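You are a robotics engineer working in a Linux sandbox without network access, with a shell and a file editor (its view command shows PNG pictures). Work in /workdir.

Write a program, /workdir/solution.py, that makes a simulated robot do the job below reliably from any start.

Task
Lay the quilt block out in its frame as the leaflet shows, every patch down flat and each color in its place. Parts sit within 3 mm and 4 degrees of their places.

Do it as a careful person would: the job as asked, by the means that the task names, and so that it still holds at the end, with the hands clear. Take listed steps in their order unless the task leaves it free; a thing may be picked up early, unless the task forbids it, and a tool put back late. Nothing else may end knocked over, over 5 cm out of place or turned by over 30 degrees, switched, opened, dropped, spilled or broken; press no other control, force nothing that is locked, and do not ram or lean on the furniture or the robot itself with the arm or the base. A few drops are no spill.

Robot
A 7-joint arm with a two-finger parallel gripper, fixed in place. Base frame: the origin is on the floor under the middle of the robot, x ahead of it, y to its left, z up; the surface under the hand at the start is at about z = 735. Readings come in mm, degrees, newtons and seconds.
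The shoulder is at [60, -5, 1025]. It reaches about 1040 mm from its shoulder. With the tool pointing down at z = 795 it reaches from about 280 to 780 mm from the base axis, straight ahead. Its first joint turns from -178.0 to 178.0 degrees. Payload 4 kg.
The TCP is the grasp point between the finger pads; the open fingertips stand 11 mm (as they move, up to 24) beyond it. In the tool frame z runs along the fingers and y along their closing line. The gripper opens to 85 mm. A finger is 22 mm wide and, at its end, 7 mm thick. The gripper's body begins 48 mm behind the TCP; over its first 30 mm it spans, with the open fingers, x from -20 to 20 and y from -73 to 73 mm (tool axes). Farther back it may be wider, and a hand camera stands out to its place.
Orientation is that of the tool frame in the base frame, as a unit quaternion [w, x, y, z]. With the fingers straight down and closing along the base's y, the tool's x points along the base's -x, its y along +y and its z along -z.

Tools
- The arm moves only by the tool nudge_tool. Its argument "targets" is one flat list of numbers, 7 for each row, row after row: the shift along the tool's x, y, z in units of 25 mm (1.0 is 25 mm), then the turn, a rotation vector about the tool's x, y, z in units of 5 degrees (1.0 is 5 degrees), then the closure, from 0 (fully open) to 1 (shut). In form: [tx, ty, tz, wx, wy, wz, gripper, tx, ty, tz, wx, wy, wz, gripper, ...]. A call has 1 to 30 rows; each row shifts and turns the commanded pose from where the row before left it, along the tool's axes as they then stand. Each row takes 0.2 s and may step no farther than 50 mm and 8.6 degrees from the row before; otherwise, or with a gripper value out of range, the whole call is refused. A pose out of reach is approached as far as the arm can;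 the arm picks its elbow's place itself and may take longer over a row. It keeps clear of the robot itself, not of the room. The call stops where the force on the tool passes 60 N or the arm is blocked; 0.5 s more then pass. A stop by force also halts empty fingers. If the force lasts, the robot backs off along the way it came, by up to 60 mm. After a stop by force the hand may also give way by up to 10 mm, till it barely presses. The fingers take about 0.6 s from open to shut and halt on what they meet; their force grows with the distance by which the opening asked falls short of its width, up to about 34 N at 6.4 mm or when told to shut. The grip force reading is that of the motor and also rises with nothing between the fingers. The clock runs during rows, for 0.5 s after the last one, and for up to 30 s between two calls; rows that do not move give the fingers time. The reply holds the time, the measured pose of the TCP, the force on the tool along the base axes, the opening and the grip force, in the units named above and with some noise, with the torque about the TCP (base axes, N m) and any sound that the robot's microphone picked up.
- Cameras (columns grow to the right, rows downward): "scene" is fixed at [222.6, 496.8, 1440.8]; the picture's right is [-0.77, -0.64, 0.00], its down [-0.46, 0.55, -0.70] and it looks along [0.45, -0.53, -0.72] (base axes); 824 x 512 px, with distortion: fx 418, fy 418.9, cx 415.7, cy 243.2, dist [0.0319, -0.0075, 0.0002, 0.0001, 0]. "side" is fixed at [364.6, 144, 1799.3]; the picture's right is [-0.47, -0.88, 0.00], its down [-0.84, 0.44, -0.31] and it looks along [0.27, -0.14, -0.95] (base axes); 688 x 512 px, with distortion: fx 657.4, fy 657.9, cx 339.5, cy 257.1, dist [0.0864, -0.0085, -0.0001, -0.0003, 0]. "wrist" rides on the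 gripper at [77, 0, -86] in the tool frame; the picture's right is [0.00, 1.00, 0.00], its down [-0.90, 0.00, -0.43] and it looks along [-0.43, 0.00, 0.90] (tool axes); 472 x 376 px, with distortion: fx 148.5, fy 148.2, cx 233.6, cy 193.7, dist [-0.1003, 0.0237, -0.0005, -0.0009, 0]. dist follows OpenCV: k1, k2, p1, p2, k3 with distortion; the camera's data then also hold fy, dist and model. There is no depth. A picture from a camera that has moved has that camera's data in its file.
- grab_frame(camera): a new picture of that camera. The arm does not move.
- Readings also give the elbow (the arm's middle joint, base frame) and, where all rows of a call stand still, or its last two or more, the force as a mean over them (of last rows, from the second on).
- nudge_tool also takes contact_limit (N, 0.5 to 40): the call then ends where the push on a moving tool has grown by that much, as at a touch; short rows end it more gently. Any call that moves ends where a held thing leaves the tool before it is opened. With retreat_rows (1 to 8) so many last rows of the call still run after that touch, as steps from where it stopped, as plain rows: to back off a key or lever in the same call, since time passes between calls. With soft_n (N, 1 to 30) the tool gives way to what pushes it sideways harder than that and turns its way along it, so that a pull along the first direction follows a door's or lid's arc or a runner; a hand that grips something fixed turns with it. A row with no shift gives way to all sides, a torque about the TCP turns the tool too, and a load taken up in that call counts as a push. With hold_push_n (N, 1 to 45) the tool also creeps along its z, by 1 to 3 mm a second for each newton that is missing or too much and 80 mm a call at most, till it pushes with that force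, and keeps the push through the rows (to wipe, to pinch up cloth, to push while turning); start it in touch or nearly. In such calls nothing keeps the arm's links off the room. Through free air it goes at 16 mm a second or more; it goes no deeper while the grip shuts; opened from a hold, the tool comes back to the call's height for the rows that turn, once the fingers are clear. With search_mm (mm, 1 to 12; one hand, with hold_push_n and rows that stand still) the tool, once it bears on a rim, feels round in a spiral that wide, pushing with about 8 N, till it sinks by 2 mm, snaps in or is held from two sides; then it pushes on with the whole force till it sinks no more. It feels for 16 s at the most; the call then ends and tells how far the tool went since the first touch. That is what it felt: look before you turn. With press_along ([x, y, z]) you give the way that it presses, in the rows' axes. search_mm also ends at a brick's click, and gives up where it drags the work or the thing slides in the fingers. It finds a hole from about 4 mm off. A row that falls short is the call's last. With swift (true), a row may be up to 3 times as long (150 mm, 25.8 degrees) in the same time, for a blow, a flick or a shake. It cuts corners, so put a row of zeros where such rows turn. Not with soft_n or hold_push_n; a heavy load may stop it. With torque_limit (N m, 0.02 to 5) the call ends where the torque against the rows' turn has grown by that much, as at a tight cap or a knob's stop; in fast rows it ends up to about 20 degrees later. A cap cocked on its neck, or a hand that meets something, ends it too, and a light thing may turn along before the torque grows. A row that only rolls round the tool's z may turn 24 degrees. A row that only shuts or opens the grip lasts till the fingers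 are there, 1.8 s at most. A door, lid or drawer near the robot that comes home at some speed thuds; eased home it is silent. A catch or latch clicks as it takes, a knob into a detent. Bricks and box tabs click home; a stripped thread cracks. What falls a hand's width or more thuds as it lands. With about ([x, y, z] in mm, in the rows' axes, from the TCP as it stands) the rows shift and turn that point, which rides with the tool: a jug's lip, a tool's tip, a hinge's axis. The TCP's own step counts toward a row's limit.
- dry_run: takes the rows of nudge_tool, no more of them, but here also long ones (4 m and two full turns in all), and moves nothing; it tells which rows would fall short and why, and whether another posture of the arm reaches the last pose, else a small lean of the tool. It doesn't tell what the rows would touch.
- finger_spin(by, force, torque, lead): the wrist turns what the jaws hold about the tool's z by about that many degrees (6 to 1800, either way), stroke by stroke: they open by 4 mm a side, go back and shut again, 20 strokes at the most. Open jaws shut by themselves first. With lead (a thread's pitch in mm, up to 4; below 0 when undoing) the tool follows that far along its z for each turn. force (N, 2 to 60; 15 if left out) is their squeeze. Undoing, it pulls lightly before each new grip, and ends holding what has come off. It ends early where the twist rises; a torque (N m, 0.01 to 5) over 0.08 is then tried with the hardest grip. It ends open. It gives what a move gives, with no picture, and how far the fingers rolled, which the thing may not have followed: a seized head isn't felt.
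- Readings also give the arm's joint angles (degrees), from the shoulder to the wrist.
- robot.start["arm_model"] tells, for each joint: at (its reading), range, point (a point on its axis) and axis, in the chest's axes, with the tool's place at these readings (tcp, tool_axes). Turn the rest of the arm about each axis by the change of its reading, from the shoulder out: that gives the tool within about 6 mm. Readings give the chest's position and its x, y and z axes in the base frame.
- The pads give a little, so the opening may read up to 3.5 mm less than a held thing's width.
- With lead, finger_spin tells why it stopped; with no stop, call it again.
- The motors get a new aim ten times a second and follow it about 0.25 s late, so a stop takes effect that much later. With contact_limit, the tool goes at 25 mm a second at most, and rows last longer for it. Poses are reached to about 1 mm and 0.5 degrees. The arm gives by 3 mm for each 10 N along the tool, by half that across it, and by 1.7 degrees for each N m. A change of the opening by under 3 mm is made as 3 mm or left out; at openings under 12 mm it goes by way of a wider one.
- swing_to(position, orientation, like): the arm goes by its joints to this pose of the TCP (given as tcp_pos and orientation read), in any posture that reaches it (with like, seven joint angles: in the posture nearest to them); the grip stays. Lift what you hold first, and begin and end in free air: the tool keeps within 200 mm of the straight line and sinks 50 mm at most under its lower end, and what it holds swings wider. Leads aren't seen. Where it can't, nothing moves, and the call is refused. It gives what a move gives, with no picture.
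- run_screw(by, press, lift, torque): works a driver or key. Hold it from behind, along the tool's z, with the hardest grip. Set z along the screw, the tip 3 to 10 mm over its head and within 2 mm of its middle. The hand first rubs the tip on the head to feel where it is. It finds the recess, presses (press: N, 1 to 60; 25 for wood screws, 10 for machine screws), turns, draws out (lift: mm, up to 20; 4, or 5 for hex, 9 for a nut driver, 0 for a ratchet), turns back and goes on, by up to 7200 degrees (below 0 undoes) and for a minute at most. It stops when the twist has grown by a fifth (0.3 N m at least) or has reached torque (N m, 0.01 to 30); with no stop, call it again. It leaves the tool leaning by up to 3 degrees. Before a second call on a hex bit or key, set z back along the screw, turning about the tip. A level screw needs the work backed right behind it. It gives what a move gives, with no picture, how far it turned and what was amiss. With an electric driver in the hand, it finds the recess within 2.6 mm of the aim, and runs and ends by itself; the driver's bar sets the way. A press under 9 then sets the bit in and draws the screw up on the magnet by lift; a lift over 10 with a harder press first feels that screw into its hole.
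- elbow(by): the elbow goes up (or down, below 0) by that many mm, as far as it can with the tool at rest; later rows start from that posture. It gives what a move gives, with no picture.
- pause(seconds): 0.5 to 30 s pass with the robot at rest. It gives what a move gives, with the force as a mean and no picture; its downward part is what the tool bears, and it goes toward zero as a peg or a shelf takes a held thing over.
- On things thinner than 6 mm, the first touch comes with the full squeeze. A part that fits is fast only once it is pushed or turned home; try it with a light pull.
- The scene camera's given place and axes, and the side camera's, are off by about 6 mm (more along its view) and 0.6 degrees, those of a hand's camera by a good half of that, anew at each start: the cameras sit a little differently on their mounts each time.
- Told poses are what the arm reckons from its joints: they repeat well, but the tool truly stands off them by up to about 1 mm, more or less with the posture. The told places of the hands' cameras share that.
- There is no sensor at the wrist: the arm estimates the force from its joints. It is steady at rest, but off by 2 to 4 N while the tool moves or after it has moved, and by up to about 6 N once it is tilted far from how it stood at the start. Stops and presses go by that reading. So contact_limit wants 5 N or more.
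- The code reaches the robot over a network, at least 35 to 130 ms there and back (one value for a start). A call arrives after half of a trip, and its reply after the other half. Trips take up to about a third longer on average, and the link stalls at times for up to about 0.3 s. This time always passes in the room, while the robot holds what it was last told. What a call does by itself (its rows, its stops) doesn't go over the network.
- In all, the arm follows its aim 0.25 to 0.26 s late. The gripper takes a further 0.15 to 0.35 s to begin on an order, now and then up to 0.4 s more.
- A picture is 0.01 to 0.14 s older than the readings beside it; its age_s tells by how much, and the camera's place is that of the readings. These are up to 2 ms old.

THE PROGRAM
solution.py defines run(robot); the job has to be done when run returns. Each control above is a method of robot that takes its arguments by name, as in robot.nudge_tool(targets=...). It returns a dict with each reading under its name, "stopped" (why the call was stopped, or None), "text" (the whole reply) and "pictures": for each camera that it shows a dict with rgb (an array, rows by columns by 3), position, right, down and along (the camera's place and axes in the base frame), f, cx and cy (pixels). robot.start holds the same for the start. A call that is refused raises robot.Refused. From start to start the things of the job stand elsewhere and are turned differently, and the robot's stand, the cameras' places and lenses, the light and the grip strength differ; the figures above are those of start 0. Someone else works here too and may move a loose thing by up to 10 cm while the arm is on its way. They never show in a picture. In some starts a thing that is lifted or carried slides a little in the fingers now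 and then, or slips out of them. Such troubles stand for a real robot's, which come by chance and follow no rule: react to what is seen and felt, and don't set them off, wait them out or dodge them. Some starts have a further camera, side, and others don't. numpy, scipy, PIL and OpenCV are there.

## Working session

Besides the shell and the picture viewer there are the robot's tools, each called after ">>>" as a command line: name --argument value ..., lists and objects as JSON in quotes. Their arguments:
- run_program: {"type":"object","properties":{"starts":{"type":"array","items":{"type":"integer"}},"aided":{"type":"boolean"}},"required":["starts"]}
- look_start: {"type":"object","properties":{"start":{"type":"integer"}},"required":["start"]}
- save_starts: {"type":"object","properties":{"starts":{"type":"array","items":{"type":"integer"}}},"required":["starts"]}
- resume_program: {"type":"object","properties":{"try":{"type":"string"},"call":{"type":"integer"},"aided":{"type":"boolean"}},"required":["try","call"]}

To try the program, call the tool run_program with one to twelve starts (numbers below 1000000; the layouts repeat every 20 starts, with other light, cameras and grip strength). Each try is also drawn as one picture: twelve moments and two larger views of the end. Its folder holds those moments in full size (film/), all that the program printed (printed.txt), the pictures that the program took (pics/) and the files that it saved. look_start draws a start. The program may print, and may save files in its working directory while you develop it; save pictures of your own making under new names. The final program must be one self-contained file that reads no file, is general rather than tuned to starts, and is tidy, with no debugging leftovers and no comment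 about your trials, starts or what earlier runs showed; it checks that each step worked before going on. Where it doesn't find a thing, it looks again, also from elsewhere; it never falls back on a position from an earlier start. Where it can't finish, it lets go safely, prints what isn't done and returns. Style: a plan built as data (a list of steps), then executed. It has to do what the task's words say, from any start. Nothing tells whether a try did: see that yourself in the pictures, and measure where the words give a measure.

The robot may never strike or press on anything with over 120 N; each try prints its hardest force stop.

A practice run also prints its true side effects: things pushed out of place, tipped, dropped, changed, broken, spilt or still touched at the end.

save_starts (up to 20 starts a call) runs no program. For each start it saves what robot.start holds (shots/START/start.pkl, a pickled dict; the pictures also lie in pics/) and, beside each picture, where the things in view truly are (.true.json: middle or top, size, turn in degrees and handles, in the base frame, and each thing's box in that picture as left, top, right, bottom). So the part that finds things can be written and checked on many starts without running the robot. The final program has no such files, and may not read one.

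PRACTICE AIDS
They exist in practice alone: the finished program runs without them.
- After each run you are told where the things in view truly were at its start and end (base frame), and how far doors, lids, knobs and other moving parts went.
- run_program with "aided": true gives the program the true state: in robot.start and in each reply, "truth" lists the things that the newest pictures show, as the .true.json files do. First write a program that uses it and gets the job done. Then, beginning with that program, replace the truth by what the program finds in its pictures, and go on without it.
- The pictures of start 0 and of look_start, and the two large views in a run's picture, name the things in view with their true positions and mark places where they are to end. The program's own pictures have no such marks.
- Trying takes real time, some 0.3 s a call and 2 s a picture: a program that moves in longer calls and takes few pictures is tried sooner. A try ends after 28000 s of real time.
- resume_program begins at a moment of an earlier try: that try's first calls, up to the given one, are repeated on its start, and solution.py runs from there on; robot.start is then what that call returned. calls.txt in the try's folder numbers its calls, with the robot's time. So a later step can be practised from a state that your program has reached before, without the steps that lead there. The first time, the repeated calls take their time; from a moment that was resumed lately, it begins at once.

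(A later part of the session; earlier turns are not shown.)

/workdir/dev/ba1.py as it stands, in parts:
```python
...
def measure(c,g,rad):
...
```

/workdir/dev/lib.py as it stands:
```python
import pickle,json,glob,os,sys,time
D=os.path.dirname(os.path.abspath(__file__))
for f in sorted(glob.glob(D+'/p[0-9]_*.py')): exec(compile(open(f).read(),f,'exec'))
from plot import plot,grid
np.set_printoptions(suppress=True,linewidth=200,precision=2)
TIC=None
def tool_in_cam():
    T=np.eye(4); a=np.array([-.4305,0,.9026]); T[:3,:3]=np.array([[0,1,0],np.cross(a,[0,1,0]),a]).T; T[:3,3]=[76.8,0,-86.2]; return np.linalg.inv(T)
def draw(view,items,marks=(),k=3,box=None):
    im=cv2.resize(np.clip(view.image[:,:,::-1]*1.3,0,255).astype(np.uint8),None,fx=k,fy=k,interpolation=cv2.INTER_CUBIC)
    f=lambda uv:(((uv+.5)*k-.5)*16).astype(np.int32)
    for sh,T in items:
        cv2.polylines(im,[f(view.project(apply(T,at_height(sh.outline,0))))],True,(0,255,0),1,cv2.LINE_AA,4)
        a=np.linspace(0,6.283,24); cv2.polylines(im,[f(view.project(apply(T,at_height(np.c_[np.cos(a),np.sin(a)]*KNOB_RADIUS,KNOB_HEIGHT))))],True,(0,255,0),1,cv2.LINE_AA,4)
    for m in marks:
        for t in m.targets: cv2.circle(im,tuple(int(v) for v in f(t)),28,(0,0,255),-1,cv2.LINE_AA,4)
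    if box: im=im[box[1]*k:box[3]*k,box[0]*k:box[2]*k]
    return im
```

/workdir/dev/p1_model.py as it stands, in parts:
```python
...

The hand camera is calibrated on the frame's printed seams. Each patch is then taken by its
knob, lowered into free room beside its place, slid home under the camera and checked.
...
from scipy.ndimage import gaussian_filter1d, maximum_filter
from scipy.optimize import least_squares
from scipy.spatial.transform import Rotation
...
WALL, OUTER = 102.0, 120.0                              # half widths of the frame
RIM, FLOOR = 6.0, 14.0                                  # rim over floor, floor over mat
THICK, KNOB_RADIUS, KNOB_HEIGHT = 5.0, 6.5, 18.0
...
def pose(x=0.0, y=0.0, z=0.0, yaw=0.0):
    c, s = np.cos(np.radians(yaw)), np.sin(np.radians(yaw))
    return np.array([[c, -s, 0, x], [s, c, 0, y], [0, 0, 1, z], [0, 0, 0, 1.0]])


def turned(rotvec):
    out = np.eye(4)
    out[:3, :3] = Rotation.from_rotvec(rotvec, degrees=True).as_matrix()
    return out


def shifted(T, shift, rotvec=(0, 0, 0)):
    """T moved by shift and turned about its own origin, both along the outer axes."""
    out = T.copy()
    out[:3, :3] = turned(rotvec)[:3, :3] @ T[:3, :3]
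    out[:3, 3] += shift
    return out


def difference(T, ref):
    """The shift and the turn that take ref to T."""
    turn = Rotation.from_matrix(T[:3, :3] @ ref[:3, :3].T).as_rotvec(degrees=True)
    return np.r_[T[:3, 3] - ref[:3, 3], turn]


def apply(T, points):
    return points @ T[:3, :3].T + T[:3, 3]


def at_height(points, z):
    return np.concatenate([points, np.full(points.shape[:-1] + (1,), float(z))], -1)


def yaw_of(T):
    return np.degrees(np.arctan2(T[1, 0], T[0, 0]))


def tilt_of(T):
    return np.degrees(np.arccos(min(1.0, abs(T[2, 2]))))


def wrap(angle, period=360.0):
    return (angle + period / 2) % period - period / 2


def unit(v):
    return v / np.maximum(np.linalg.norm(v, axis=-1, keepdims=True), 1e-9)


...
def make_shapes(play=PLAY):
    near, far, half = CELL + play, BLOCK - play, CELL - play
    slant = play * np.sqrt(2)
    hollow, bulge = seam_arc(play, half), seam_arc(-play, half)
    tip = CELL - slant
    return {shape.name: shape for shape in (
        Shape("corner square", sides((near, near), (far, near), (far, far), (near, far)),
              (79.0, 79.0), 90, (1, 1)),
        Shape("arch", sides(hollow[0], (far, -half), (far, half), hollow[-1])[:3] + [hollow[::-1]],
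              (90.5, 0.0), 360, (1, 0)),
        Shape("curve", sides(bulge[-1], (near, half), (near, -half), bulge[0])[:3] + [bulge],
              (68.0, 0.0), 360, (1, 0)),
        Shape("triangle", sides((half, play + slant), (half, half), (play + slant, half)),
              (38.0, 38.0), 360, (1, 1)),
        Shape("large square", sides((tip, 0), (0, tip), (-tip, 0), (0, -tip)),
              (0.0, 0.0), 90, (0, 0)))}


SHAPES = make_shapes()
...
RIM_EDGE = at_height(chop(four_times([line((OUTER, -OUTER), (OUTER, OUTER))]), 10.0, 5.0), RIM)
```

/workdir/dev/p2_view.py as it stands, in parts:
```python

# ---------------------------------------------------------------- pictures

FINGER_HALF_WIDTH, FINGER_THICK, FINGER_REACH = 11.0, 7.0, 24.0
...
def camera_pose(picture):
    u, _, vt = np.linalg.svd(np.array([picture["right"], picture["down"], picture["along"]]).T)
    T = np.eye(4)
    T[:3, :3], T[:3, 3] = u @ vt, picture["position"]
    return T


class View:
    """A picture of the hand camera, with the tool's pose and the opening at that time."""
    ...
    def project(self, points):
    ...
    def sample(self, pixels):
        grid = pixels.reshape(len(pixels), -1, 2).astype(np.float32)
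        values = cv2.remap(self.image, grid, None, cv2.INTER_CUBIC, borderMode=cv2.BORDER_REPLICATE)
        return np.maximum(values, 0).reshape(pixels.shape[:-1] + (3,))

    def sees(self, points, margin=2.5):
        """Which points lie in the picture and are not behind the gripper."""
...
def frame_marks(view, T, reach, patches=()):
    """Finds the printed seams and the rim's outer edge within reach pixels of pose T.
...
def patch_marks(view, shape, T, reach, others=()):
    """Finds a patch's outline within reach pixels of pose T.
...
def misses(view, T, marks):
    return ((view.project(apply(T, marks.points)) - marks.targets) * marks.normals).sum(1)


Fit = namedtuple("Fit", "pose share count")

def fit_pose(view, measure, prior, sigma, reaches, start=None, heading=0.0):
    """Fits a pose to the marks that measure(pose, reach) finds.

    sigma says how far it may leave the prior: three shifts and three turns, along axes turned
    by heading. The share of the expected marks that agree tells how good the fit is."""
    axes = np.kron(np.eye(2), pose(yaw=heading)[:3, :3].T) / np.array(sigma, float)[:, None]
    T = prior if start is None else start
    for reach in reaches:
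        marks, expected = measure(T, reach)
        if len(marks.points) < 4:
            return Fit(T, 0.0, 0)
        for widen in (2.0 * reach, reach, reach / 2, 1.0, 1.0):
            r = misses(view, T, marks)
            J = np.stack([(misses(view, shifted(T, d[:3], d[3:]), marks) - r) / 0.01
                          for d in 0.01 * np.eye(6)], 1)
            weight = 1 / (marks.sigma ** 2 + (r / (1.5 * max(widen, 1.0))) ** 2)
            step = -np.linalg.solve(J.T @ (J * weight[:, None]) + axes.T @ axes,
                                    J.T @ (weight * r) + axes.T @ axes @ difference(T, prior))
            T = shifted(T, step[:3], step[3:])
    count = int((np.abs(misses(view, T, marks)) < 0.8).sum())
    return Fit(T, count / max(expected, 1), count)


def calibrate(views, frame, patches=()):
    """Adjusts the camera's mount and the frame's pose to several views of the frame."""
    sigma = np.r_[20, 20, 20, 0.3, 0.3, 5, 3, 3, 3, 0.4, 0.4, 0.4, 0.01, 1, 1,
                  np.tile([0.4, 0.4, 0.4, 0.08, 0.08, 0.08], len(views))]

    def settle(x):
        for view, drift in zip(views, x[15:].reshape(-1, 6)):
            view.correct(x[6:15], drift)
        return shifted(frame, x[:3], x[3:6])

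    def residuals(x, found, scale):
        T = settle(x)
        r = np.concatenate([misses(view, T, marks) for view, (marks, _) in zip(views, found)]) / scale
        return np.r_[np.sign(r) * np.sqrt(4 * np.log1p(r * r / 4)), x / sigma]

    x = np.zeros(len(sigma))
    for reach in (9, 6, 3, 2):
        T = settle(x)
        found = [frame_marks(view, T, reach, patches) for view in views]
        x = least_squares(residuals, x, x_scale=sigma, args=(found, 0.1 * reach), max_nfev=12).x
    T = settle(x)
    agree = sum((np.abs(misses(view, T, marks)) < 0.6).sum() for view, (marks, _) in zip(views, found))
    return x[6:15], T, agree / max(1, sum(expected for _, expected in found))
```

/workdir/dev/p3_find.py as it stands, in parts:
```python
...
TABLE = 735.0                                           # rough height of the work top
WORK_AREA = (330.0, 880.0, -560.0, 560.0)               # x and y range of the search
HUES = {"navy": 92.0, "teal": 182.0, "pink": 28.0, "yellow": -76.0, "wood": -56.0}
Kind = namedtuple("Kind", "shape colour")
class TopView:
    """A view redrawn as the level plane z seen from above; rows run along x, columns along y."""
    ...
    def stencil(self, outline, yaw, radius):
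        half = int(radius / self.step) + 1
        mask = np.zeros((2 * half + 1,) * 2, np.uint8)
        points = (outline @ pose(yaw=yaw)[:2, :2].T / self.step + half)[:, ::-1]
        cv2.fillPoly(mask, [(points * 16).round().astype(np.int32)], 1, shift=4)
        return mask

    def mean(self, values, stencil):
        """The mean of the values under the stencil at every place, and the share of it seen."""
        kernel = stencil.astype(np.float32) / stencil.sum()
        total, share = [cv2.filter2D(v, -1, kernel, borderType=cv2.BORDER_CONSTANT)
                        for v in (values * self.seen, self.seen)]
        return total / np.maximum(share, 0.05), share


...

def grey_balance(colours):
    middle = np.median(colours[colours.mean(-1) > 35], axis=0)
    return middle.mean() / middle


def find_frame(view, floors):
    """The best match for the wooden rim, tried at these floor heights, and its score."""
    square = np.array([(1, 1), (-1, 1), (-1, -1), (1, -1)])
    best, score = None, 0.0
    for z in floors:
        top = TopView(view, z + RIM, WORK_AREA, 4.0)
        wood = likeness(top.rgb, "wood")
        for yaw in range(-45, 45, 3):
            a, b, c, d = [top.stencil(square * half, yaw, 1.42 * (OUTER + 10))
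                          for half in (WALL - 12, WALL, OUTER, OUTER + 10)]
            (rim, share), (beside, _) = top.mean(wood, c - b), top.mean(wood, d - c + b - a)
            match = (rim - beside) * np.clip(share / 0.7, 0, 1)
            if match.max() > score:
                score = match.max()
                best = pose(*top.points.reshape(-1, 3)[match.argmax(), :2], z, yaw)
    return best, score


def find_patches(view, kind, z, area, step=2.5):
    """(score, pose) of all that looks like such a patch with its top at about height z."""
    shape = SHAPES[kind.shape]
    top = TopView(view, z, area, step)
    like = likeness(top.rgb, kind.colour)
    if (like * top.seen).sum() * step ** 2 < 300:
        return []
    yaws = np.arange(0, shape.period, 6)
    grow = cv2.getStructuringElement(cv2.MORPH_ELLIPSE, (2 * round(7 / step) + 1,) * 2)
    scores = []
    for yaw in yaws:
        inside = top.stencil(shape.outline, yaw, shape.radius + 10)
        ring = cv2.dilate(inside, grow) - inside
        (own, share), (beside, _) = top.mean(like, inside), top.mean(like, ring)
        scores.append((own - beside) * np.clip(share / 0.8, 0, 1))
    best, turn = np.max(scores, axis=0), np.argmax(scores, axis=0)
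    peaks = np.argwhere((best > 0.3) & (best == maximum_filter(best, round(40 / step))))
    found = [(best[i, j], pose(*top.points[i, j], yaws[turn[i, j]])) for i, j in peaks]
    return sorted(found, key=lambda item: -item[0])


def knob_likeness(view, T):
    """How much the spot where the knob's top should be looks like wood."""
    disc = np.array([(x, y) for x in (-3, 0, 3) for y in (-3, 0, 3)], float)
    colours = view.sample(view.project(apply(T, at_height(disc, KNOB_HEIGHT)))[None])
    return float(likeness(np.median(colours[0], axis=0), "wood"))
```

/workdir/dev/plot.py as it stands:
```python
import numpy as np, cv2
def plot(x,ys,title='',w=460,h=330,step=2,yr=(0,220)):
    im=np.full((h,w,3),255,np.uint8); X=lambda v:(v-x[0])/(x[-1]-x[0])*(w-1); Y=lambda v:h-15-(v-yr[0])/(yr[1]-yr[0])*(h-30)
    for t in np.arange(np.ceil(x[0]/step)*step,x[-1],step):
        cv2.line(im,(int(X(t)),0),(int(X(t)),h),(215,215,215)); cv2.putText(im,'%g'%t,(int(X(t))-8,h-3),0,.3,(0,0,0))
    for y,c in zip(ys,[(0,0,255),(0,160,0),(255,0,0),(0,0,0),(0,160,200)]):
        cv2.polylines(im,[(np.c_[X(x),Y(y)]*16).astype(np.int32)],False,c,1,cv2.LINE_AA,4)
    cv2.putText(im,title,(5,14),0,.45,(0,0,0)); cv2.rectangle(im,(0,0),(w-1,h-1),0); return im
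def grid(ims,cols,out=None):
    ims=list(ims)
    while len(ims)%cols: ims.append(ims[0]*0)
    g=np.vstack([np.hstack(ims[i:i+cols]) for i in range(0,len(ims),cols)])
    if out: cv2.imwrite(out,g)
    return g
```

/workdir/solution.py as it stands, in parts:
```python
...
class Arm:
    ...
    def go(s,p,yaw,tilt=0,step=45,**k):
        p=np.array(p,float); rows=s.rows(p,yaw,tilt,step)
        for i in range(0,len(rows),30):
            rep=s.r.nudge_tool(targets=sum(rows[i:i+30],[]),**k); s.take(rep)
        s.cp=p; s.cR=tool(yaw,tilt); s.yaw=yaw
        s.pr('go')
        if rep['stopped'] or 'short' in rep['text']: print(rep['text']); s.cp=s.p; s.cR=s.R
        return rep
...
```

```bash
cd /workdir/dev; python3 - <<'EOF'
s=open('p3_find.py').read()
a=s.index('    def mean(self'); b=s.index('def grey_balance')
s=s[:a]+'''    def mean(self, values, stencil, weights):
        """The weighted mean of the values under the stencil at every place, and its weight."""
        kernel = stencil.astype(np.float32) / stencil.sum()
        total, share = [cv2.filter2D(v, -1, kernel, borderType=cv2.BORDER_CONSTANT)
                        for v in (values * weights, weights)]
        return total / np.maximum(share, 0.05), share


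def likeness(rgb, colour):
    """How much each pixel is of that colour; about 1 more on it than on the grey mat."""
    r, g, b = np.moveaxis(np.log(rgb + 8), -1, 0)
    strength = np.hypot(r - g, b - g)
    if colour == "cream":
        plain = np.clip((0.32 - strength) / 0.1, 0, 1)
        return plain * (0.6 * np.clip((r - b - 0.02) / 0.14, 0, 1) + 0.5 * np.clip(g - np.median(g), -0.3, 1.2))
    hue, width, least = HUES[colour]
    off = np.abs(wrap(np.degrees(np.arctan2(b - g, r - g)) - hue))
    return np.clip((width - off) / (0.3 * width), 0, 1) * np.clip((strength - least) / 0.12, 0, 1)


'''+s[b:]
s=s.replace('''HUES = {"navy": 92.0, "teal": 182.0, "pink": 28.0, "yellow": -76.0, "wood": -56.0}''','''HUES = {"navy": (98, 40, 0.15), "teal": (185, 45, 0.18), "pink": (24, 38, 0.25),    # hue, its spread,
        "yellow": (-77, 22, 0.5), "wood": (-54, 28, 0.16)}                          # least strength''')
s=s.replace("top.mean(wood, c - b), top.mean(wood, d - c + b - a)","[top.mean(wood, s, top.seen) for s in (c - b, d - c + b - a)]")
s=s.replace('''    yaws = np.arange(0, shape.period, 6)
''','''    weights = top.seen * (1 - 0.9 * likeness(top.rgb, "wood") * (kind.colour != "yellow"))
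    yaws = np.arange(0, shape.period, 6)
''')
s=s.replace('''        (own, share), (beside, _) = top.mean(like, inside), top.mean(like, ring)
        scores.append((own - beside) * np.clip(share / 0.8, 0, 1))''','''        (own, share), (beside, _) = top.mean(like, inside, weights), top.mean(like, ring, weights)
        scores.append((own - beside) * np.clip(share / 0.7, 0, 1))''')
s=s.replace("best > 0.3","best > 0.22")
s=s.replace('''def grey_balance(colours):
    middle = np.median(colours[colours.mean(-1) > 35], axis=0)
    return middle.mean() / middle
''','''def grey_balance(view, points):
    """Gains that make the picture grey at most of these points."""
    colours = view.sample(view.project(points))[view.sees(points)] + 1
    gains = np.median(colours.mean(1, keepdims=True) / colours, axis=0)
    return gains / gains.mean()
''')
open('p3_find.py','w').write(s)

s=open('p2_view.py').read()
a=s.index('def fit_pose'); b=s.index('def calibrate')
s=s[:a]+'''def fit_pose(views, measure, prior, sigma, reaches, start=None, heading=0.0):
    """Fits a pose to the marks that measure(view, pose, reach) finds in the views.

    sigma says how far it may leave the prior: three shifts and three turns, along axes turned
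    by heading. The share of the expected marks that agree tells how good the fit is."""
    axes = np.kron(np.eye(2), pose(yaw=heading)[:3, :3].T) / np.array(sigma, float)[:, None]
    T = prior if start is None else start

    def residuals(trial):
        return np.concatenate([misses(view, trial, marks) for view, (marks, _) in zip(views, found)])

    for reach in reaches:
        found = [measure(view, T, reach) for view in views]
        noise = np.concatenate([marks.sigma for marks, _ in found])
        if len(noise) < 4:
            return Fit(T, 0.0, 0)
        for widen in (2.0 * reach, reach, reach / 2, 1.0, 1.0):
            r = residuals(T)
            J = np.stack([(residuals(shifted(T, d[:3], d[3:])) - r) / 0.01 for d in 0.01 * np.eye(6)], 1)
            weight = 1 / (noise ** 2 + (r / (1.5 * max(widen, 1.0))) ** 2)
            step = -np.linalg.solve(J.T @ (J * weight[:, None]) + axes.T @ axes,
                                    J.T @ (weight * r) + axes.T @ axes @ difference(T, prior))
            T = shifted(T, step[:3], step[3:])
    count = int((np.abs(residuals(T)) < 0.8).sum())
    return Fit(T, count / sum(expected for _, expected in found), count)


def fit_frame(view, prior, sigma, reaches, patches):
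    return fit_pose([view], lambda v, T, reach: frame_marks(v, T, reach, patches), prior, sigma, reaches)


def fit_patch(views, shape, prior, sigma, reaches, others=(), **options):
    return fit_pose(views, lambda v, T, reach: patch_marks(v, shape, T, reach, others),
                    prior, sigma, reaches, **options)


'''+s[b:]
open('p2_view.py','w').write(s)
EOF
cat > p4_arm.py <<'EOF'


# ---------------------------------------------------------------- the arm

DOWN = np.diag([-1.0, 1.0, -1.0, 1.0])
FULL_OPENING, READY_OPENING = 85.0, 25.0
TOUCH = 6.0                                             # newtons


class Setback(Exception):
    """A step did not work out, and may be tried again."""


def tool_pose(x, y, z, yaw, lean=0.0):
    """Fingers down; at yaw 180 the camera is on the far side, and a lean below 0 raises it."""
    return pose(x, y, z, yaw) @ turned([0, -lean, 0]) @ DOWN


def heading_of(T):
    return np.degrees(np.arctan2(-T[..., 0, 1], T[..., 1, 1]))


def raised(T, by):
    return shifted(T, [0, 0, by])


class Arm:
    """Moves the tool between poses, and keeps track of the pose that it was last told."""

    def __init__(self, robot):
        self.robot = robot
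        self.read(robot.start)
        self.aim, self.closure = self.pose, 1 - min(self.width, FULL_OPENING) / FULL_OPENING
        model = robot.start["arm_model"]
        joints = np.array(model["point"], float)
        self.shoulder = np.array(robot.start["chest position"]) + [joints[1][0], 0, joints[1][2]]
        self.stretch = np.linalg.norm(joints[3] - joints[1]) + np.linalg.norm(joints[5] - joints[3]) - 16
        self.hand = np.linalg.norm(model["tcp"] - joints[5])

    def read(self, reply):
        w, x, y, z = reply["orientation"]
        self.pose = pose(*reply["tcp_pos"])
        self.pose[:3, :3] = Rotation.from_quat([x, y, z, w]).as_matrix()
        self.width, self.roll = reply["width"], reply["joint angles"][-1]

    def bearing(self, points):
        return np.degrees(np.arctan2(points[..., 1] - self.shoulder[1], points[..., 0] - self.shoulder[0]))

    def twist(self, T):
        """About how far the last joint stands from the middle of its range at these poses."""
        return wrap(heading_of(T) - self.bearing(T[..., :3, 3]) - 180)

    def overreach(self, T):
        wrist = T[..., :3, 3] - self.hand * T[..., :3, 2]
        return np.linalg.norm(wrist - self.shoulder, axis=-1) - self.stretch

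    def path(self, target, step):
        """Poses from the aim to the target, turning the way that the last joint allows."""
        start = self.aim
        yaw = self.bearing(start[:3, 3]) + 180 + self.roll + wrap(self.twist(start) - self.roll)
        end_yaw = self.bearing(target[:3, 3]) + 180 + self.twist(target)
        upright = pose(yaw=-yaw) @ start
        lean = difference(pose(yaw=-end_yaw) @ target, upright)[3:]
        shift = target[:3, 3] - start[:3, 3]
        rows = max(np.linalg.norm(shift) / step, (abs(end_yaw - yaw) + np.linalg.norm(lean)) / 8.0, 0.01)
        speeds = np.ones(int(np.ceil(rows))) if rows < 2 else np.r_[0.5, np.ones(int(np.ceil(rows)) - 1), 0.5]
        for share in np.cumsum(speeds) / speeds.sum():
            T = pose(yaw=yaw + share * (end_yaw - yaw)) @ turned(share * lean) @ upright
            T[:3, 3] = start[:3, 3] + share * shift
            yield T

    def send(self, poses, **options):
        """Runs through the poses and tells why it was stopped, if it was."""
        for first in range(0, len(poses), 30):
            rows = []
            for T in poses[first:first + 30]:
                change = difference(np.linalg.inv(self.aim) @ T, np.eye(4))
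                rows += [*(change[:3] / 25), *(change[3:] / 5), self.closure]
                self.aim = T
            reply = self.robot.nudge_tool(targets=[float(v) for v in rows], **options)
            self.read(reply)
            if reply["stopped"]:
                return reply["stopped"]
        return None

    def move(self, *targets, step=40.0):
        """Moves through free air, pausing at each target, and comes to rest at the last."""
        start, poses = self.aim, []
        for target in targets:
            poses += [*self.path(target, step), target]
            self.aim = target
        self.aim = start
        stopped = self.send(poses + [target])
        error = difference(self.pose, target)
        if stopped or np.abs(error).max() > 4:
            self.aim = self.pose
            raise Setback(stopped or "the arm fell short of a pose")
        self.aim = shifted(target, 0.25 * error[:3], 0.25 * error[3:])

    def feel(self, target, step):
        """Moves straight to the target until it touches something; tells whether it did."""
        start = self.aim
        stopped = self.send(list(self.path(target, step)), contact_limit=TOUCH)
        if stopped:
            way = unit(target[:3, 3] - start[:3, 3])
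            self.aim = shifted(target, way * (way @ (self.pose[:3, 3] - target[:3, 3])))
            if "force" not in stopped:
                raise Setback(stopped)
        return bool(stopped)

    def fingers(self, opening):
        self.closure = 1 - opening / FULL_OPENING
        self.send([self.aim])

    def holds_knob(self):
        return self.closure == 1 and abs(self.width - 2 * KNOB_RADIUS + 1) < 4


# ---------------------------------------------------------------- planning a patch's move

TIP_GAP, HALF_GRIP = 3.5, 7.0                           # fingertips over the patch; half their hold
CRUISE = 50.0                                           # from a grip on the mat up to free air
Grasp = namedtuple("Grasp", "cost grip spin")

GRASP_YAWS, GRASP_LEANS = np.array([(yaw, lean) for yaw in range(0, 360, 5) for lean in range(-28, 29, 4)]).T
GRASPS = np.array([tool_pose(0, 0, TIP_GAP + HALF_GRIP + FINGER_HALF_WIDTH * abs(np.sin(np.radians(lean))), yaw, lean)
                   @ pose(z=HALF_GRIP - FINGER_REACH) for yaw, lean in zip(GRASP_YAWS, GRASP_LEANS)])


def finger_room(tools, obstacles):
    """How near the open fingers come to the obstacles, rows of x, y, z and radius."""
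    near = obstacles[np.linalg.norm(obstacles[:, :2] - tools[0, :2, 3], axis=1) < 70]
    local = (near[None, :, :3] - tools[:, None, :3, 3]) @ tools[:, :3, :3]
    aside = np.maximum(np.abs(local[..., :2]) - [FINGER_HALF_WIDTH, READY_OPENING / 2 + FINGER_THICK + 3], 0)
    room = np.linalg.norm(aside, axis=-1) - near[:, 3]
    return np.where(local[..., 2] < FINGER_REACH + 1, room, 99.0).min(1, initial=99.0)


def awkwardness(arm, patch, obstacles):
    """For every grasp of the patch at this pose, how ill it suits the arm and the fingers."""
    tools = patch @ GRASPS
    beyond = np.maximum(arm.overreach(tools), arm.overreach(pose(z=CRUISE) @ tools))
    twist, room = np.abs(arm.twist(tools)), finger_room(tools, obstacles)
    return (np.where(beyond > 0, 100 + beyond, 0) + (np.maximum(twist - 110, 0) / 28) ** 2 + 30 * (twist > 170)
            + 0.4 * np.maximum(4 - room, 0) ** 2 + 40 * (room < 1))


def plan_grasp(arm, shape, start, goal, obstacles):
    """The best way to hold the patch at both poses, and which of its like turns to end in."""
    cost = awkwardness(arm, start, obstacles) + np.abs(GRASP_LEANS) * np.where(GRASP_LEANS > 0, 0.3, 0.15)
    if shape.name in ("arch", "curve"):
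        cost += np.minimum((wrap(GRASP_YAWS, 180) / 10) ** 2, 8)
    options = []
    for spin in range(0, 360, shape.period):
        total = cost + awkwardness(arm, goal @ pose(yaw=spin), obstacles)
        total += np.abs(arm.twist(start @ GRASPS) - arm.twist(goal @ pose(yaw=spin) @ GRASPS)) / 200
        options.append(Grasp(total.min(), np.linalg.inv(GRASPS[total.argmin()]), spin))
    return min(options, key=lambda option: option.cost)


class Room:
    """The free room in the frame between the patches laid so far, in the frame's own axes."""
    STEP, HALF = 0.2, 130.0

    def __init__(self, patches):
        free = np.zeros((round(2 * self.HALF / self.STEP),) * 2, np.uint8)
        walls = WALL * np.array([(1, 1), (-1, 1), (-1, -1), (1, -1)])
        for outline, value in [(walls, 1)] + [(apply(T, at_height(s.outline, 0))[:, :2], 0) for s, T in patches]:
            cv2.fillPoly(free, [((outline[:, ::-1] + self.HALF) / self.STEP * 16).astype(np.int32)], value, shift=4)
        inside, outside = [cv2.distanceTransform(m, cv2.DIST_L2, 5) for m in (free, 1 - free)]
        self.distance = (inside - outside) * self.STEP

    def clearance(self, shape, T, shifts=np.zeros(2)):
        points = apply(T, at_height(shape.outline, 0))[:, :2] + shifts[..., None, :]
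        cells = np.clip(((points + self.HALF) / self.STEP).round().astype(int), 0, len(self.distance) - 1)
        return self.distance[cells[..., 0], cells[..., 1]].min(-1)

    def entry(self, shape, goal):
        """Where near its goal the patch can be lowered with the most room all round."""
        grid = np.arange(-5, 5.1, 0.25)
        shifts = np.stack(np.meshgrid(grid, grid), -1).reshape(-1, 2)
        room = np.minimum(self.clearance(shape, goal, shifts), 3.5)
        outward = np.append(unit(shape.outward), 0) @ goal[:3, :3].T
        ahead = np.minimum(self.clearance(shape, goal, shifts + 2.0 * outward[:2]), 1.5)
        return shifted(goal, [*shifts[np.argmax(room + 0.5 * ahead - 0.08 * np.linalg.norm(shifts, axis=1))], 0])
EOF
cat > p5_job.py <<'EOF'


# ---------------------------------------------------------------- the job

Slot = namedtuple("Slot", "name kind quarter")
Step = namedtuple("Step", "action arguments")
CORNERS, SIDES = ("far left", "near left", "near right", "far right"), ("far", "left", "near", "right")

LEAFLET = [                                             # its steps 2 to 6; its top is the far side
    ("corner square", CORNERS, ("teal", "pink", "teal", "pink")),
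    ("arch", SIDES, ("navy",) * 4),
    ("curve", SIDES, ("cream",) * 4),
    ("triangle", CORNERS, ("pink", "teal", "pink", "teal")),
    ("large square", ("middle",), ("yellow",)),
]
STAGES = [[Slot(f"{place} {colour} {shape}", Kind(shape, colour), quarter)
           for quarter, (place, colour) in enumerate(zip(places, colours))] for shape, places, colours in LEAFLET]
SLOTS = [slot for stage in STAGES for slot in stage]
SPREAD = {"corner square": 0.7, "arch": 0.7, "curve": 0.9, "triangle": 0.85, "large square": 0.0}
TOLERANCE, TURN_TOLERANCE = 3.0, 4.0
LOOK_HEIGHT = 168.0                                     # of the camera over the mat
LYING = (6, 6, 0.3, 0.1, 0.1, 6)                        # how far a fit may leave its prior
LOOSE = (6, 6, 6, 5, 5, 6)


def place_of(slot, spread=0.0):
    """A patch's pose in the frame; spread moves it outward, into the play along the rim."""
    shape = SHAPES[slot.kind.shape]
    return pose(yaw=90 * slot.quarter) @ pose(*(shape.knob + spread * shape.outward), THICK)


def goal_of(slot):
    return place_of(slot, SPREAD[slot.kind.shape])


def offset(shape, T, ref):
    """The level distance and the turn between two poses of a patch."""
    return np.linalg.norm(T[:2, 3] - ref[:2, 3]), abs(wrap(yaw_of(T) - yaw_of(ref), shape.period))


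def around(point, half):
    return point[0] - half, point[0] + half, point[1] - half, point[1] + half


class Job:
    def __init__(self, robot):
        self.robot, self.arm = robot, Arm(robot)
        self.tool_in_camera = np.linalg.inv(camera_pose(robot.start["pictures"]["wrist"])) @ self.arm.pose
        self.mount, self.balance = np.zeros(9), np.ones(3)
        self.frame = pose(z=TABLE + 23)                 # the middle of its floor
        self.loose = []                                 # (kind, pose) of patches still to lay
        self.laid = {}                                  # slot: pose in the frame

    # ---- looking

    @property
    def mat(self):
        return self.frame[2, 3] - FLOOR

    def look(self):
        picture = self.robot.grab_frame(camera="wrist")["pictures"]["wrist"]
        return View(picture, self.tool_in_camera, self.arm.width, self.mount, self.balance)

    def look_down(self, point, height=LOOK_HEIGHT):
        """A picture from straight above the point, or from as near to that as the arm reaches."""
        camera = np.linalg.inv(self.tool_in_camera)[:3, 3]
        bearing = self.arm.bearing(np.asarray(point, float))
        tool = tool_pose(point[0], point[1], self.mat + height, bearing + 180) @ pose(-camera[0], 0, -camera[2])
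        while self.arm.overreach(tool) > 0 and tool[0, 3] > 350:
            tool = tool @ pose(x=-5)
        self.travel(tool)
        return self.look()

    def travel(self, target):
        """Goes to the target over the tops of all knobs."""
        here, safe = self.arm.aim, self.mat + THICK + TIP_GAP + FINGER_REACH + CRUISE
        rise = [raised(here, safe - here[2, 3])] if here[2, 3] < safe - 8 else []
        self.arm.move(*rise, target)

    def patches_laid(self):
        return [(SHAPES[slot.kind.shape], self.frame @ T) for slot, T in self.laid.items()]

    def obstacles(self, but):
        """The rim and all knobs but the one at that pose, as rows of x, y, z and radius."""
        knobs = [T for _, T in self.loose + self.patches_laid() if T is not but]
        rows = [[*apply(T, np.array([0, 0, z])), KNOB_RADIUS] for T in knobs for z in (9.0, KNOB_HEIGHT)]
        rim = apply(self.frame, RIM_EDGE[:, ::4].reshape(-1, 3))
        return np.array(rows + [[*point, 0.0] for point in rim])

    # ---- the frame

    def search_frame(self):
        """Looks over the work area from ever new places until the frame is seen."""
        for point in [(640, 0), (640, 250), (640, -250), (480, 0), (480, 300), (480, -300), (760, 0)]:
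            view = self.look_down(point, 320)
            view.image *= np.float32(grey_balance(view, TopView(view, self.mat, WORK_AREA, 10).points))
            found, score = find_frame(view, self.frame[2, 3] + np.arange(-45, 46, 15))
            if score > 0.45:
                fit = fit_frame(view, found, (10, 10, 15, 0.2, 0.2, 5), (6, 4, 2), self.patches_laid())
                if fit.count > 25:
                    return fit.pose
        raise Setback("the frame is not to be seen")

    def find_and_calibrate(self):
        self.arm.fingers(READY_OPENING)
        self.frame = self.search_frame()
        x, y, z = self.frame[:3, 3]
        views = []
        for height, turn in ((130, 0), (60, 100), (45, 30), (60, -40), (50, -110)):
            self.travel(tool_pose(x, y, z + height, self.arm.bearing(self.frame[:3, 3]) + 180 + turn))
            views.append(self.look())
        beside = apply(self.frame, RIM_EDGE * [1.1, 1.1, 0] - [0, 0, FLOOR])
        self.balance = self.balance * grey_balance(views[0], beside)
        mount, frame, share = calibrate(views, self.frame)
        if share < 0.6:
            raise Setback("the frame's seams are not clear in the pictures")
        self.mount, self.frame = mount, frame
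        print('calibrated', mount.round(3), frame[:3, 3].round(2), difference(frame, pose())[3:].round(2), share)  # DEV

    def feel_floor(self):
        """Touches the frame's floor: its height is the one thing that the camera cannot settle."""
        x, y, z = self.frame[:3, 3]
        above = tool_pose(x, y, z + FINGER_REACH + 12, self.arm.bearing(self.frame[:3, 3]) + 180)
        self.arm.fingers(2 * KNOB_RADIUS + 1)
        self.arm.move(raised(above, 25), above)
        touched = self.arm.feel(raised(above, -22), 1.5)
        change = self.arm.pose[2, 3] - FINGER_REACH - z
        self.arm.move(raised(above, 30))
        self.arm.fingers(READY_OPENING)
        if not touched or abs(change) > 8:
            raise Setback("the frame's floor is not where it was seen")
        self.frame = raised(self.frame, change)
        self.mount[:3] -= change * self.tool_in_camera[:3, 2]
        print('floor', change, self.frame[2, 3], self.mount[:3])  # DEV

    def track_frame(self, view, held=()):
        """The frame's pose as this view has it, which takes out the arm's error there."""
        patches = self.patches_laid() + list(held)
        fit = fit_frame(view, self.frame, (0.6, 0.6, 0.4, 0.1, 0.1, 0.3), (4, 2), patches)
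        print('    frame', difference(fit.pose, self.frame).round(2), round(fit.share, 2), fit.count)  # DEV
        if fit.share < 0.55 or fit.count < 12:
            raise FrameMoved("the frame is not where it was")
        change = difference(fit.pose, self.frame)
        self.frame = shifted(self.frame, change[:3] * [1, 1, 0], change[3:] * [0, 0, 1])
        return fit.pose

    # ---- the patches

    def spot(self, view, kind, area, z):
        """(quality, pose) of the patches of that kind that the view shows in the area."""
        found = []
        for score, T in find_patches(view, kind, z, area)[:8]:
            fit = fit_patch([view], SHAPES[kind.shape], T, LYING, (4, 2))
            knob = knob_likeness(view, fit.pose)
            print('      spot', kind, round(float(score), 2), fit.pose[:3, 3].round(), round(yaw_of(fit.pose)), round(fit.share, 2), fit.count, round(knob, 2))  # DEV
            if fit.share > 0.5 and fit.count >= 7 and (knob > 0.2 or score > 0.6):
                found.append((min(score, 1.0) + fit.share + 0.3 * knob, fit.pose))
        return sorted(found, key=lambda item: -item[0])

    def survey(self):
        """Finds the patches that are still to be laid, looking from more places while any is missing."""
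        wanted = [slot.kind for slot in SLOTS if slot not in self.laid]
        middle, seen = self.frame[:2, 3], []
        spots = [(15, 290), (15, 0), (15, -290), (-130, -330), (-130, 0), (-130, 330), (110, 400), (110, -400)]
        for count, spot in enumerate(spots, 1):
            view = self.look_down(middle + spot, 260)
            for kind in set(wanted):
                seen += [(quality, kind, T) for quality, T in self.spot(view, kind, around(view.eye, 260), self.mat + THICK)]
            self.loose = []
            for _, kind, T in sorted(seen, key=lambda item: -item[0]):
                taken = [other for _, other in self.loose + self.patches_laid()]
                if (all(np.linalg.norm(T[:2, 3] - other[:2, 3]) > 20 for other in taken)
                        and sum(k == kind for k, _ in self.loose) < wanted.count(kind)):
                    self.loose.append((kind, T))
            if count >= 3 and len(self.loose) == len(wanted):
                break
        for k, T in sorted(self.loose, key=lambda i: i[0]): print('  loose', k, T[:3, 3].round(1), round(yaw_of(T), 1))  # DEV

    def choose(self, slot):
        """The loose patch for this slot that also leaves the easiest moves for its like."""
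        shape = SHAPES[slot.kind.shape]
        patches = [T for kind, T in self.loose if kind == slot.kind]
        slots = [s for s in SLOTS if s.kind == slot.kind and s not in self.laid]
        if not patches:
            raise Setback("no such patch is to be seen")
        costs = np.array([[plan_grasp(self.arm, shape, T, self.frame @ goal_of(s), self.obstacles(T)).cost
                           for T in patches] for s in slots])
        costs[slots.index(slot)] -= 1000
        rows, columns = linear_sum_assignment(costs)
        return patches[columns[list(rows).index(slots.index(slot))]]

    def pick(self, slot, rough):
        """Takes the patch near that pose by its knob. Gives its pose in the hand and its goal."""
        shape, obstacles = SHAPES[slot.kind.shape], self.obstacles(rough)
        above = self.look_down(rough[:2, 3])
        found = [T for _, T in self.spot(above, slot.kind, around(rough[:2, 3], 90), rough[2, 3])
                 if offset(shape, T, rough)[0] < 15]
        if not found:
            raise Setback("the patch is no longer where it was")
        grasp = plan_grasp(self.arm, shape, found[0], self.frame @ goal_of(slot), obstacles)
        self.travel(raised(found[0] @ np.linalg.inv(grasp.grip), CRUISE))
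        beside = self.look()
        fit = fit_patch([above, beside], shape, found[0], LOOSE, (3, 2))
        lying = fit_patch([above, beside], shape, found[0], LYING, (3, 2))
        print('  pick', grasp.cost.round(1), grasp.spin, 'lean', round(tilt_of(grasp.grip)), 'twist', self.arm.twist(self.arm.aim).round(), 'at', lying.pose[:3, 3].round(2), round(lying.share, 2), 'free', difference(fit.pose, lying.pose).round(2), round(fit.share, 2))  # DEV
        if lying.share < 0.6:
            raise Setback("the patch has moved")
        tool = lying.pose @ np.linalg.inv(grasp.grip)
        self.arm.move(raised(tool, 24))
        if self.arm.feel(tool, 4.0):
            raise Setback("the fingers met something on their way down")
        self.arm.fingers(0)
        print('  width', self.arm.width, difference(self.arm.pose, tool).round(2))  # DEV
        if not self.arm.holds_knob():
            raise Setback("the fingers did not find the knob")
        self.loose = [(kind, T) for kind, T in self.loose if T is not rough]
        grip = np.linalg.inv(self.arm.pose) @ lying.pose
        grip[1, 3] = 0.0
        self.track_held(self.look(), shape, grip)  # DEV
        return grip, goal_of(slot) @ pose(yaw=grasp.spin)

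    def track_held(self, view, shape, grip):
        """The patch's pose in the hand as the view shows it."""
        prior, heading = view.tool @ grip, heading_of(view.tool)
        free = fit_patch([view], shape, prior, (3, 1, 3, 1, 4, 4), (5, 3, 2), heading=heading)
        firm = fit_patch([view], shape, prior, (2, 1, 0.3, 0.2, 0.3, 3), (3, 2), heading=heading, start=free.pose)
        ax = np.kron(np.eye(2), pose(yaw=-heading)[:3, :3])  # DEV
        print('    held firm', (ax @ difference(firm.pose, prior)).round(2), round(firm.share, 2), firm.count, 'free', (ax @ difference(free.pose, prior)).round(2), round(free.share, 2))  # DEV
        return np.linalg.inv(view.tool) @ firm.pose

    def put(self, slot, grip, goal):
        """Lowers the held patch into free room, slides it to its goal and lets go."""
        shape = SHAPES[slot.kind.shape]
        room = Room([(SHAPES[s.kind.shape], T) for s, T in self.laid.items()])
        entry = room.entry(shape, goal_of(slot)) @ np.linalg.inv(goal_of(slot)) @ goal
        self.travel(raised(self.frame @ entry @ np.linalg.inv(grip), CRUISE - FLOOR))
        view = self.look()
        grip = self.track_held(view, shape, grip)
        frame = self.track_frame(view, [(shape, view.tool @ grip)])
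        for _ in range(3):
            tool = frame @ entry @ np.linalg.inv(grip)
            self.arm.move(raised(tool, 10), step=12)
            touched = self.arm.feel(raised(tool, -3), 1.5)
            view = self.look()
            frame = self.track_frame(view, [(shape, view.tool @ grip)])
            grip = self.track_held(view, shape, grip)
            here = np.linalg.inv(frame) @ view.tool @ grip
            print('  touch', touched, 'entry', (entry - goal)[:2, 3].round(2), room.clearance(shape, entry).round(2), 'off', difference(here, entry).round(2), room.clearance(shape, here).round(2))  # DEV
            if here[2, 3] < THICK + 2:
                break
            self.arm.move(raised(self.arm.aim, 6))
        else:
            raise Setback("the patch does not go down")
        for turn in range(3):
            flat = frame @ pose(here[0, 3], here[1, 3], THICK, yaw_of(here))
            here = np.linalg.inv(frame) @ fit_patch([view], shape, flat, LYING, (3, 2)).pose
            distance, angle = offset(shape, here, goal)
            print('  slide', difference(here, goal).round(2))  # DEV
            if turn == 2 or (distance < 0.55 and angle < 0.5):
                break
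            flat = pose(here[0, 3], here[1, 3], 0, yaw_of(here))
            tool = frame @ pose(goal[0, 3], goal[1, 3], 0, yaw_of(goal)) @ np.linalg.inv(frame @ flat) @ view.tool
            self.arm.move(raised(self.arm.aim, 1.0), raised(tool, 1.0), raised(tool, 0.2), step=1.5)
            view = self.look()
            frame = self.track_frame(view, [(shape, frame @ goal)])
            here = goal
        self.arm.fingers(READY_OPENING - 3)
        self.arm.move(raised(self.arm.aim, CRUISE - FLOOR), step=15)
        self.arm.fingers(READY_OPENING)
        self.laid[slot] = here

    def check(self, slot):
        shape = SHAPES[slot.kind.shape]
        views = [self.look()]
        views.append(self.look_down(apply(self.frame, self.laid[slot][:3, 3])))
        frame = self.track_frame(views[-1])
        others = self.patches_laid()[:-1]
        fit = fit_patch(views[-1:], shape, frame @ self.laid[slot], LYING, (4, 2), others)
        free = fit_patch(views, shape, fit.pose, LOOSE, (3, 2), others)
        here = np.linalg.inv(frame) @ fit.pose
        print('  check', difference(here, self.laid[slot]).round(2), round(fit.share, 2), 'free', difference(free.pose, fit.pose).round(2), round(free.share, 2), 'OFF', np.round(offset(shape, here, place_of(slot)), 2))  # DEV
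        self.laid[slot] = here

    def lay(self, slot):
        print(slot.name)  # DEV
        self.put(slot, *self.pick(slot, self.choose(slot)))
        self.check(slot)

    def clear(self):
        self.look_down(self.frame[:2, 3], 220)


class FrameMoved(Setback):
    """The frame was not seen at its last known pose."""


def make_plan():
    plan = [Step("find_and_calibrate", ()), Step("feel_floor", ()), Step("survey", ())]
    for stage in STAGES:
        plan += [Step("lay", (slot,)) for slot in stage]
    return plan + [Step("clear", ())]


def run(robot):
    job = Job(robot)
    for step in make_plan():
        for attempt in range(3):
            try:
                getattr(job, step.action)(*step.arguments)
                break
            except Setback as setback:
                print('SETBACK', setback)
                job.arm.fingers(READY_OPENING)
                job.survey()
EOF
sed -i 's/from scipy.optimize import least_squares/from scipy.optimize import least_squares, linear_sum_assignment/' p1_model.py
cat > hook.py <<'EOF'


# DEV hook
import pickle as _pk, time as _tm
np.set_printoptions(suppress=True, linewidth=220, precision=2)
_LOG = []
_look = Job.look
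def _look2(self):
    import sys
    v = _look(self)
    f = sys._getframe(1); names = []
    while f and len(names) < 4: names.append(f.f_code.co_name); f = f.f_back
    _LOG.append(dict(pic=v.picture, width=self.arm.width, mount=self.mount.copy(), balance=self.balance.copy(), tic=self.tool_in_camera, frame=self.frame.copy(), laid={s.name: T for s, T in self.laid.items()}, who=names))
    print('    [pic %d]' % (len(_LOG) - 1))
    return v
Job.look = _look2
_FITS = []
_fit_patch = fit_patch
def fit_patch(views, shape, prior, sigma, reaches, others=(), **options):
    import sys
    fit = _fit_patch(views, shape, prior, sigma, reaches, others, **options)
    ids = [[i for i, e in enumerate(_LOG) if e['pic'] is v.picture][0] for v in views]
    _FITS.append(dict(ids=ids, shape=shape.name, prior=prior, sigma=sigma, reaches=reaches, others=[(s.name, T) for s, T in others], options=options, fit=tuple(fit), who=sys._getframe(1).f_code.co_name))
    return fit
_send = Arm.send
def _send2(self, poses, **options):
    r = _send(self, poses, **options)
    if r: print('    stopped:', r[:200], self.pose[:3, 3], self.width)
    return r
Arm.send = _send2
_run = run
def run(robot):
    t = _tm.process_time()
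    try: _run(robot)
    finally:
        _pk.dump(dict(log=_LOG, fits=_FITS), open('log.pkl', 'wb')); print('cpu', _tm.process_time() - t)
EOF
cat > build.sh <<'EOF'
#!/bin/bash
cd /workdir/dev
if [ "$1" = final ]; then cat p[0-9]_*.py | grep -v '# DEV' > ../solution.py; else cat p[0-9]_*.py hook.py > ../solution.py; fi
python3 -c "import ast;ast.parse(open('/workdir/solution.py').read())"; wc -l ../solution.py
EOF
chmod +x build.sh; ./build.sh; python3 - <<'EOF'
from lib import *
class R: start=pickle.load(open('../shots/0/start.pkl','rb'))
j=Job(R()); a=j.arm; print(a.shoulder,a.stretch,a.hand); j.frame=pose(630,0,758)
for n,T,s in [('large square',pose(742,-360,749,49),SLOTS[-1]),('corner square',pose(750,335,749,5),SLOTS[1]),('arch',pose(755,215,749,2),SLOTS[5]),('arch',pose(680,-215,749,2),SLOTS[6])]:
    t=time.time(); g=plan_grasp(a,SHAPES[n],T,j.frame@goal_of(s),j.obstacles(T)); A=T@np.linalg.inv(g.grip); B=j.frame@goal_of(s)@pose(yaw=g.spin)@np.linalg.inv(g.grip)
    print(n,g.cost,A[:3,3],A[:3,2],a.twist(A),B[:3,3],B[:3,2],a.twist(B),time.time()-t)
laid=[]
for s in SLOTS:
    sh=SHAPES[s.kind.shape]; r=Room(laid); e=r.entry(sh,goal_of(s)); print(s.name,(e-goal_of(s))[:2,3],r.clearance(sh,e),r.clearance(sh,goal_of(s))); laid.append((sh,goal_of(s)))
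EOF
```

```text
1030 ../solution.py
[  59.8   -0.2 1024.7] 719.1957373185085 309.50016155084637
large square 1.8660694958030632 [ 739.78 -357.25  778.42] [ 0.13 -0.16 -0.98] -23.29617083867373 [626.52   0.61 792.42] [ 0.2  -0.04 -0.98] -10.082271678061034 0.0021660327911376953
corner square 1.8582635487219064 [746.48 335.31 778.42] [ 0.21 -0.02 -0.98] -31.039913486794347 [546.82  80.31 792.42] [ 0.2  -0.04 -0.98] -19.38720374241302 0.018808841705322266
arch 1.0811698362253213 [753.81 214.96 777.23] [ 0.07  0.   -1.  ] -15.224491157833313 [630.    90.01 791.23] [ 0.    0.07 -1.  ] 81.00947608723095 0.0034027099609375
arch 3.5022042287301014 [ 680.  -215.   776.5] [ 0.  0. -1.] -153.89698958498386 [538.8   0.  790.5] [ 0.  0. -1.] 4.9760769201739095 0.003339052200317383
far left teal corner square [-2.75 -2.75] 3.6000001 0.8
near left pink corner square [ 3.   -2.75] 3.6000001 0.8
near right teal corner square [3.   2.75] 3.6000001 0.8
far right pink corner square [-2.75  3.  ] 3.6000001 0.8
far navy arch [-2.5  0. ] 1.2 0.8
left navy arch [ 0.  -2.5] 1.2 0.8
near navy arch [2.5 0. ] 1.2 0.8
right navy arch [0.  2.5] 1.2 0.8
far cream curve [-5.  0.] 3.4362798 0.2
left cream curve [-1.5 -5. ] 2.7568996 0.2
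near cream curve [ 5.  -1.5] 2.7568996 0.2
right cream curve [0.   3.25] 1.4 0.2
far left pink triangle [-3. -3.] 3.6000001 0.56
near left teal triangle [ 2.75 -4.75] 3.4 0.56
near right pink triangle [4.75 2.75] 3.4 0.56
far right teal triangle [-2.75  2.75] 2.1193798 0.56
middle yellow large square [0. 0.] 1.5593799 1.5593799
```

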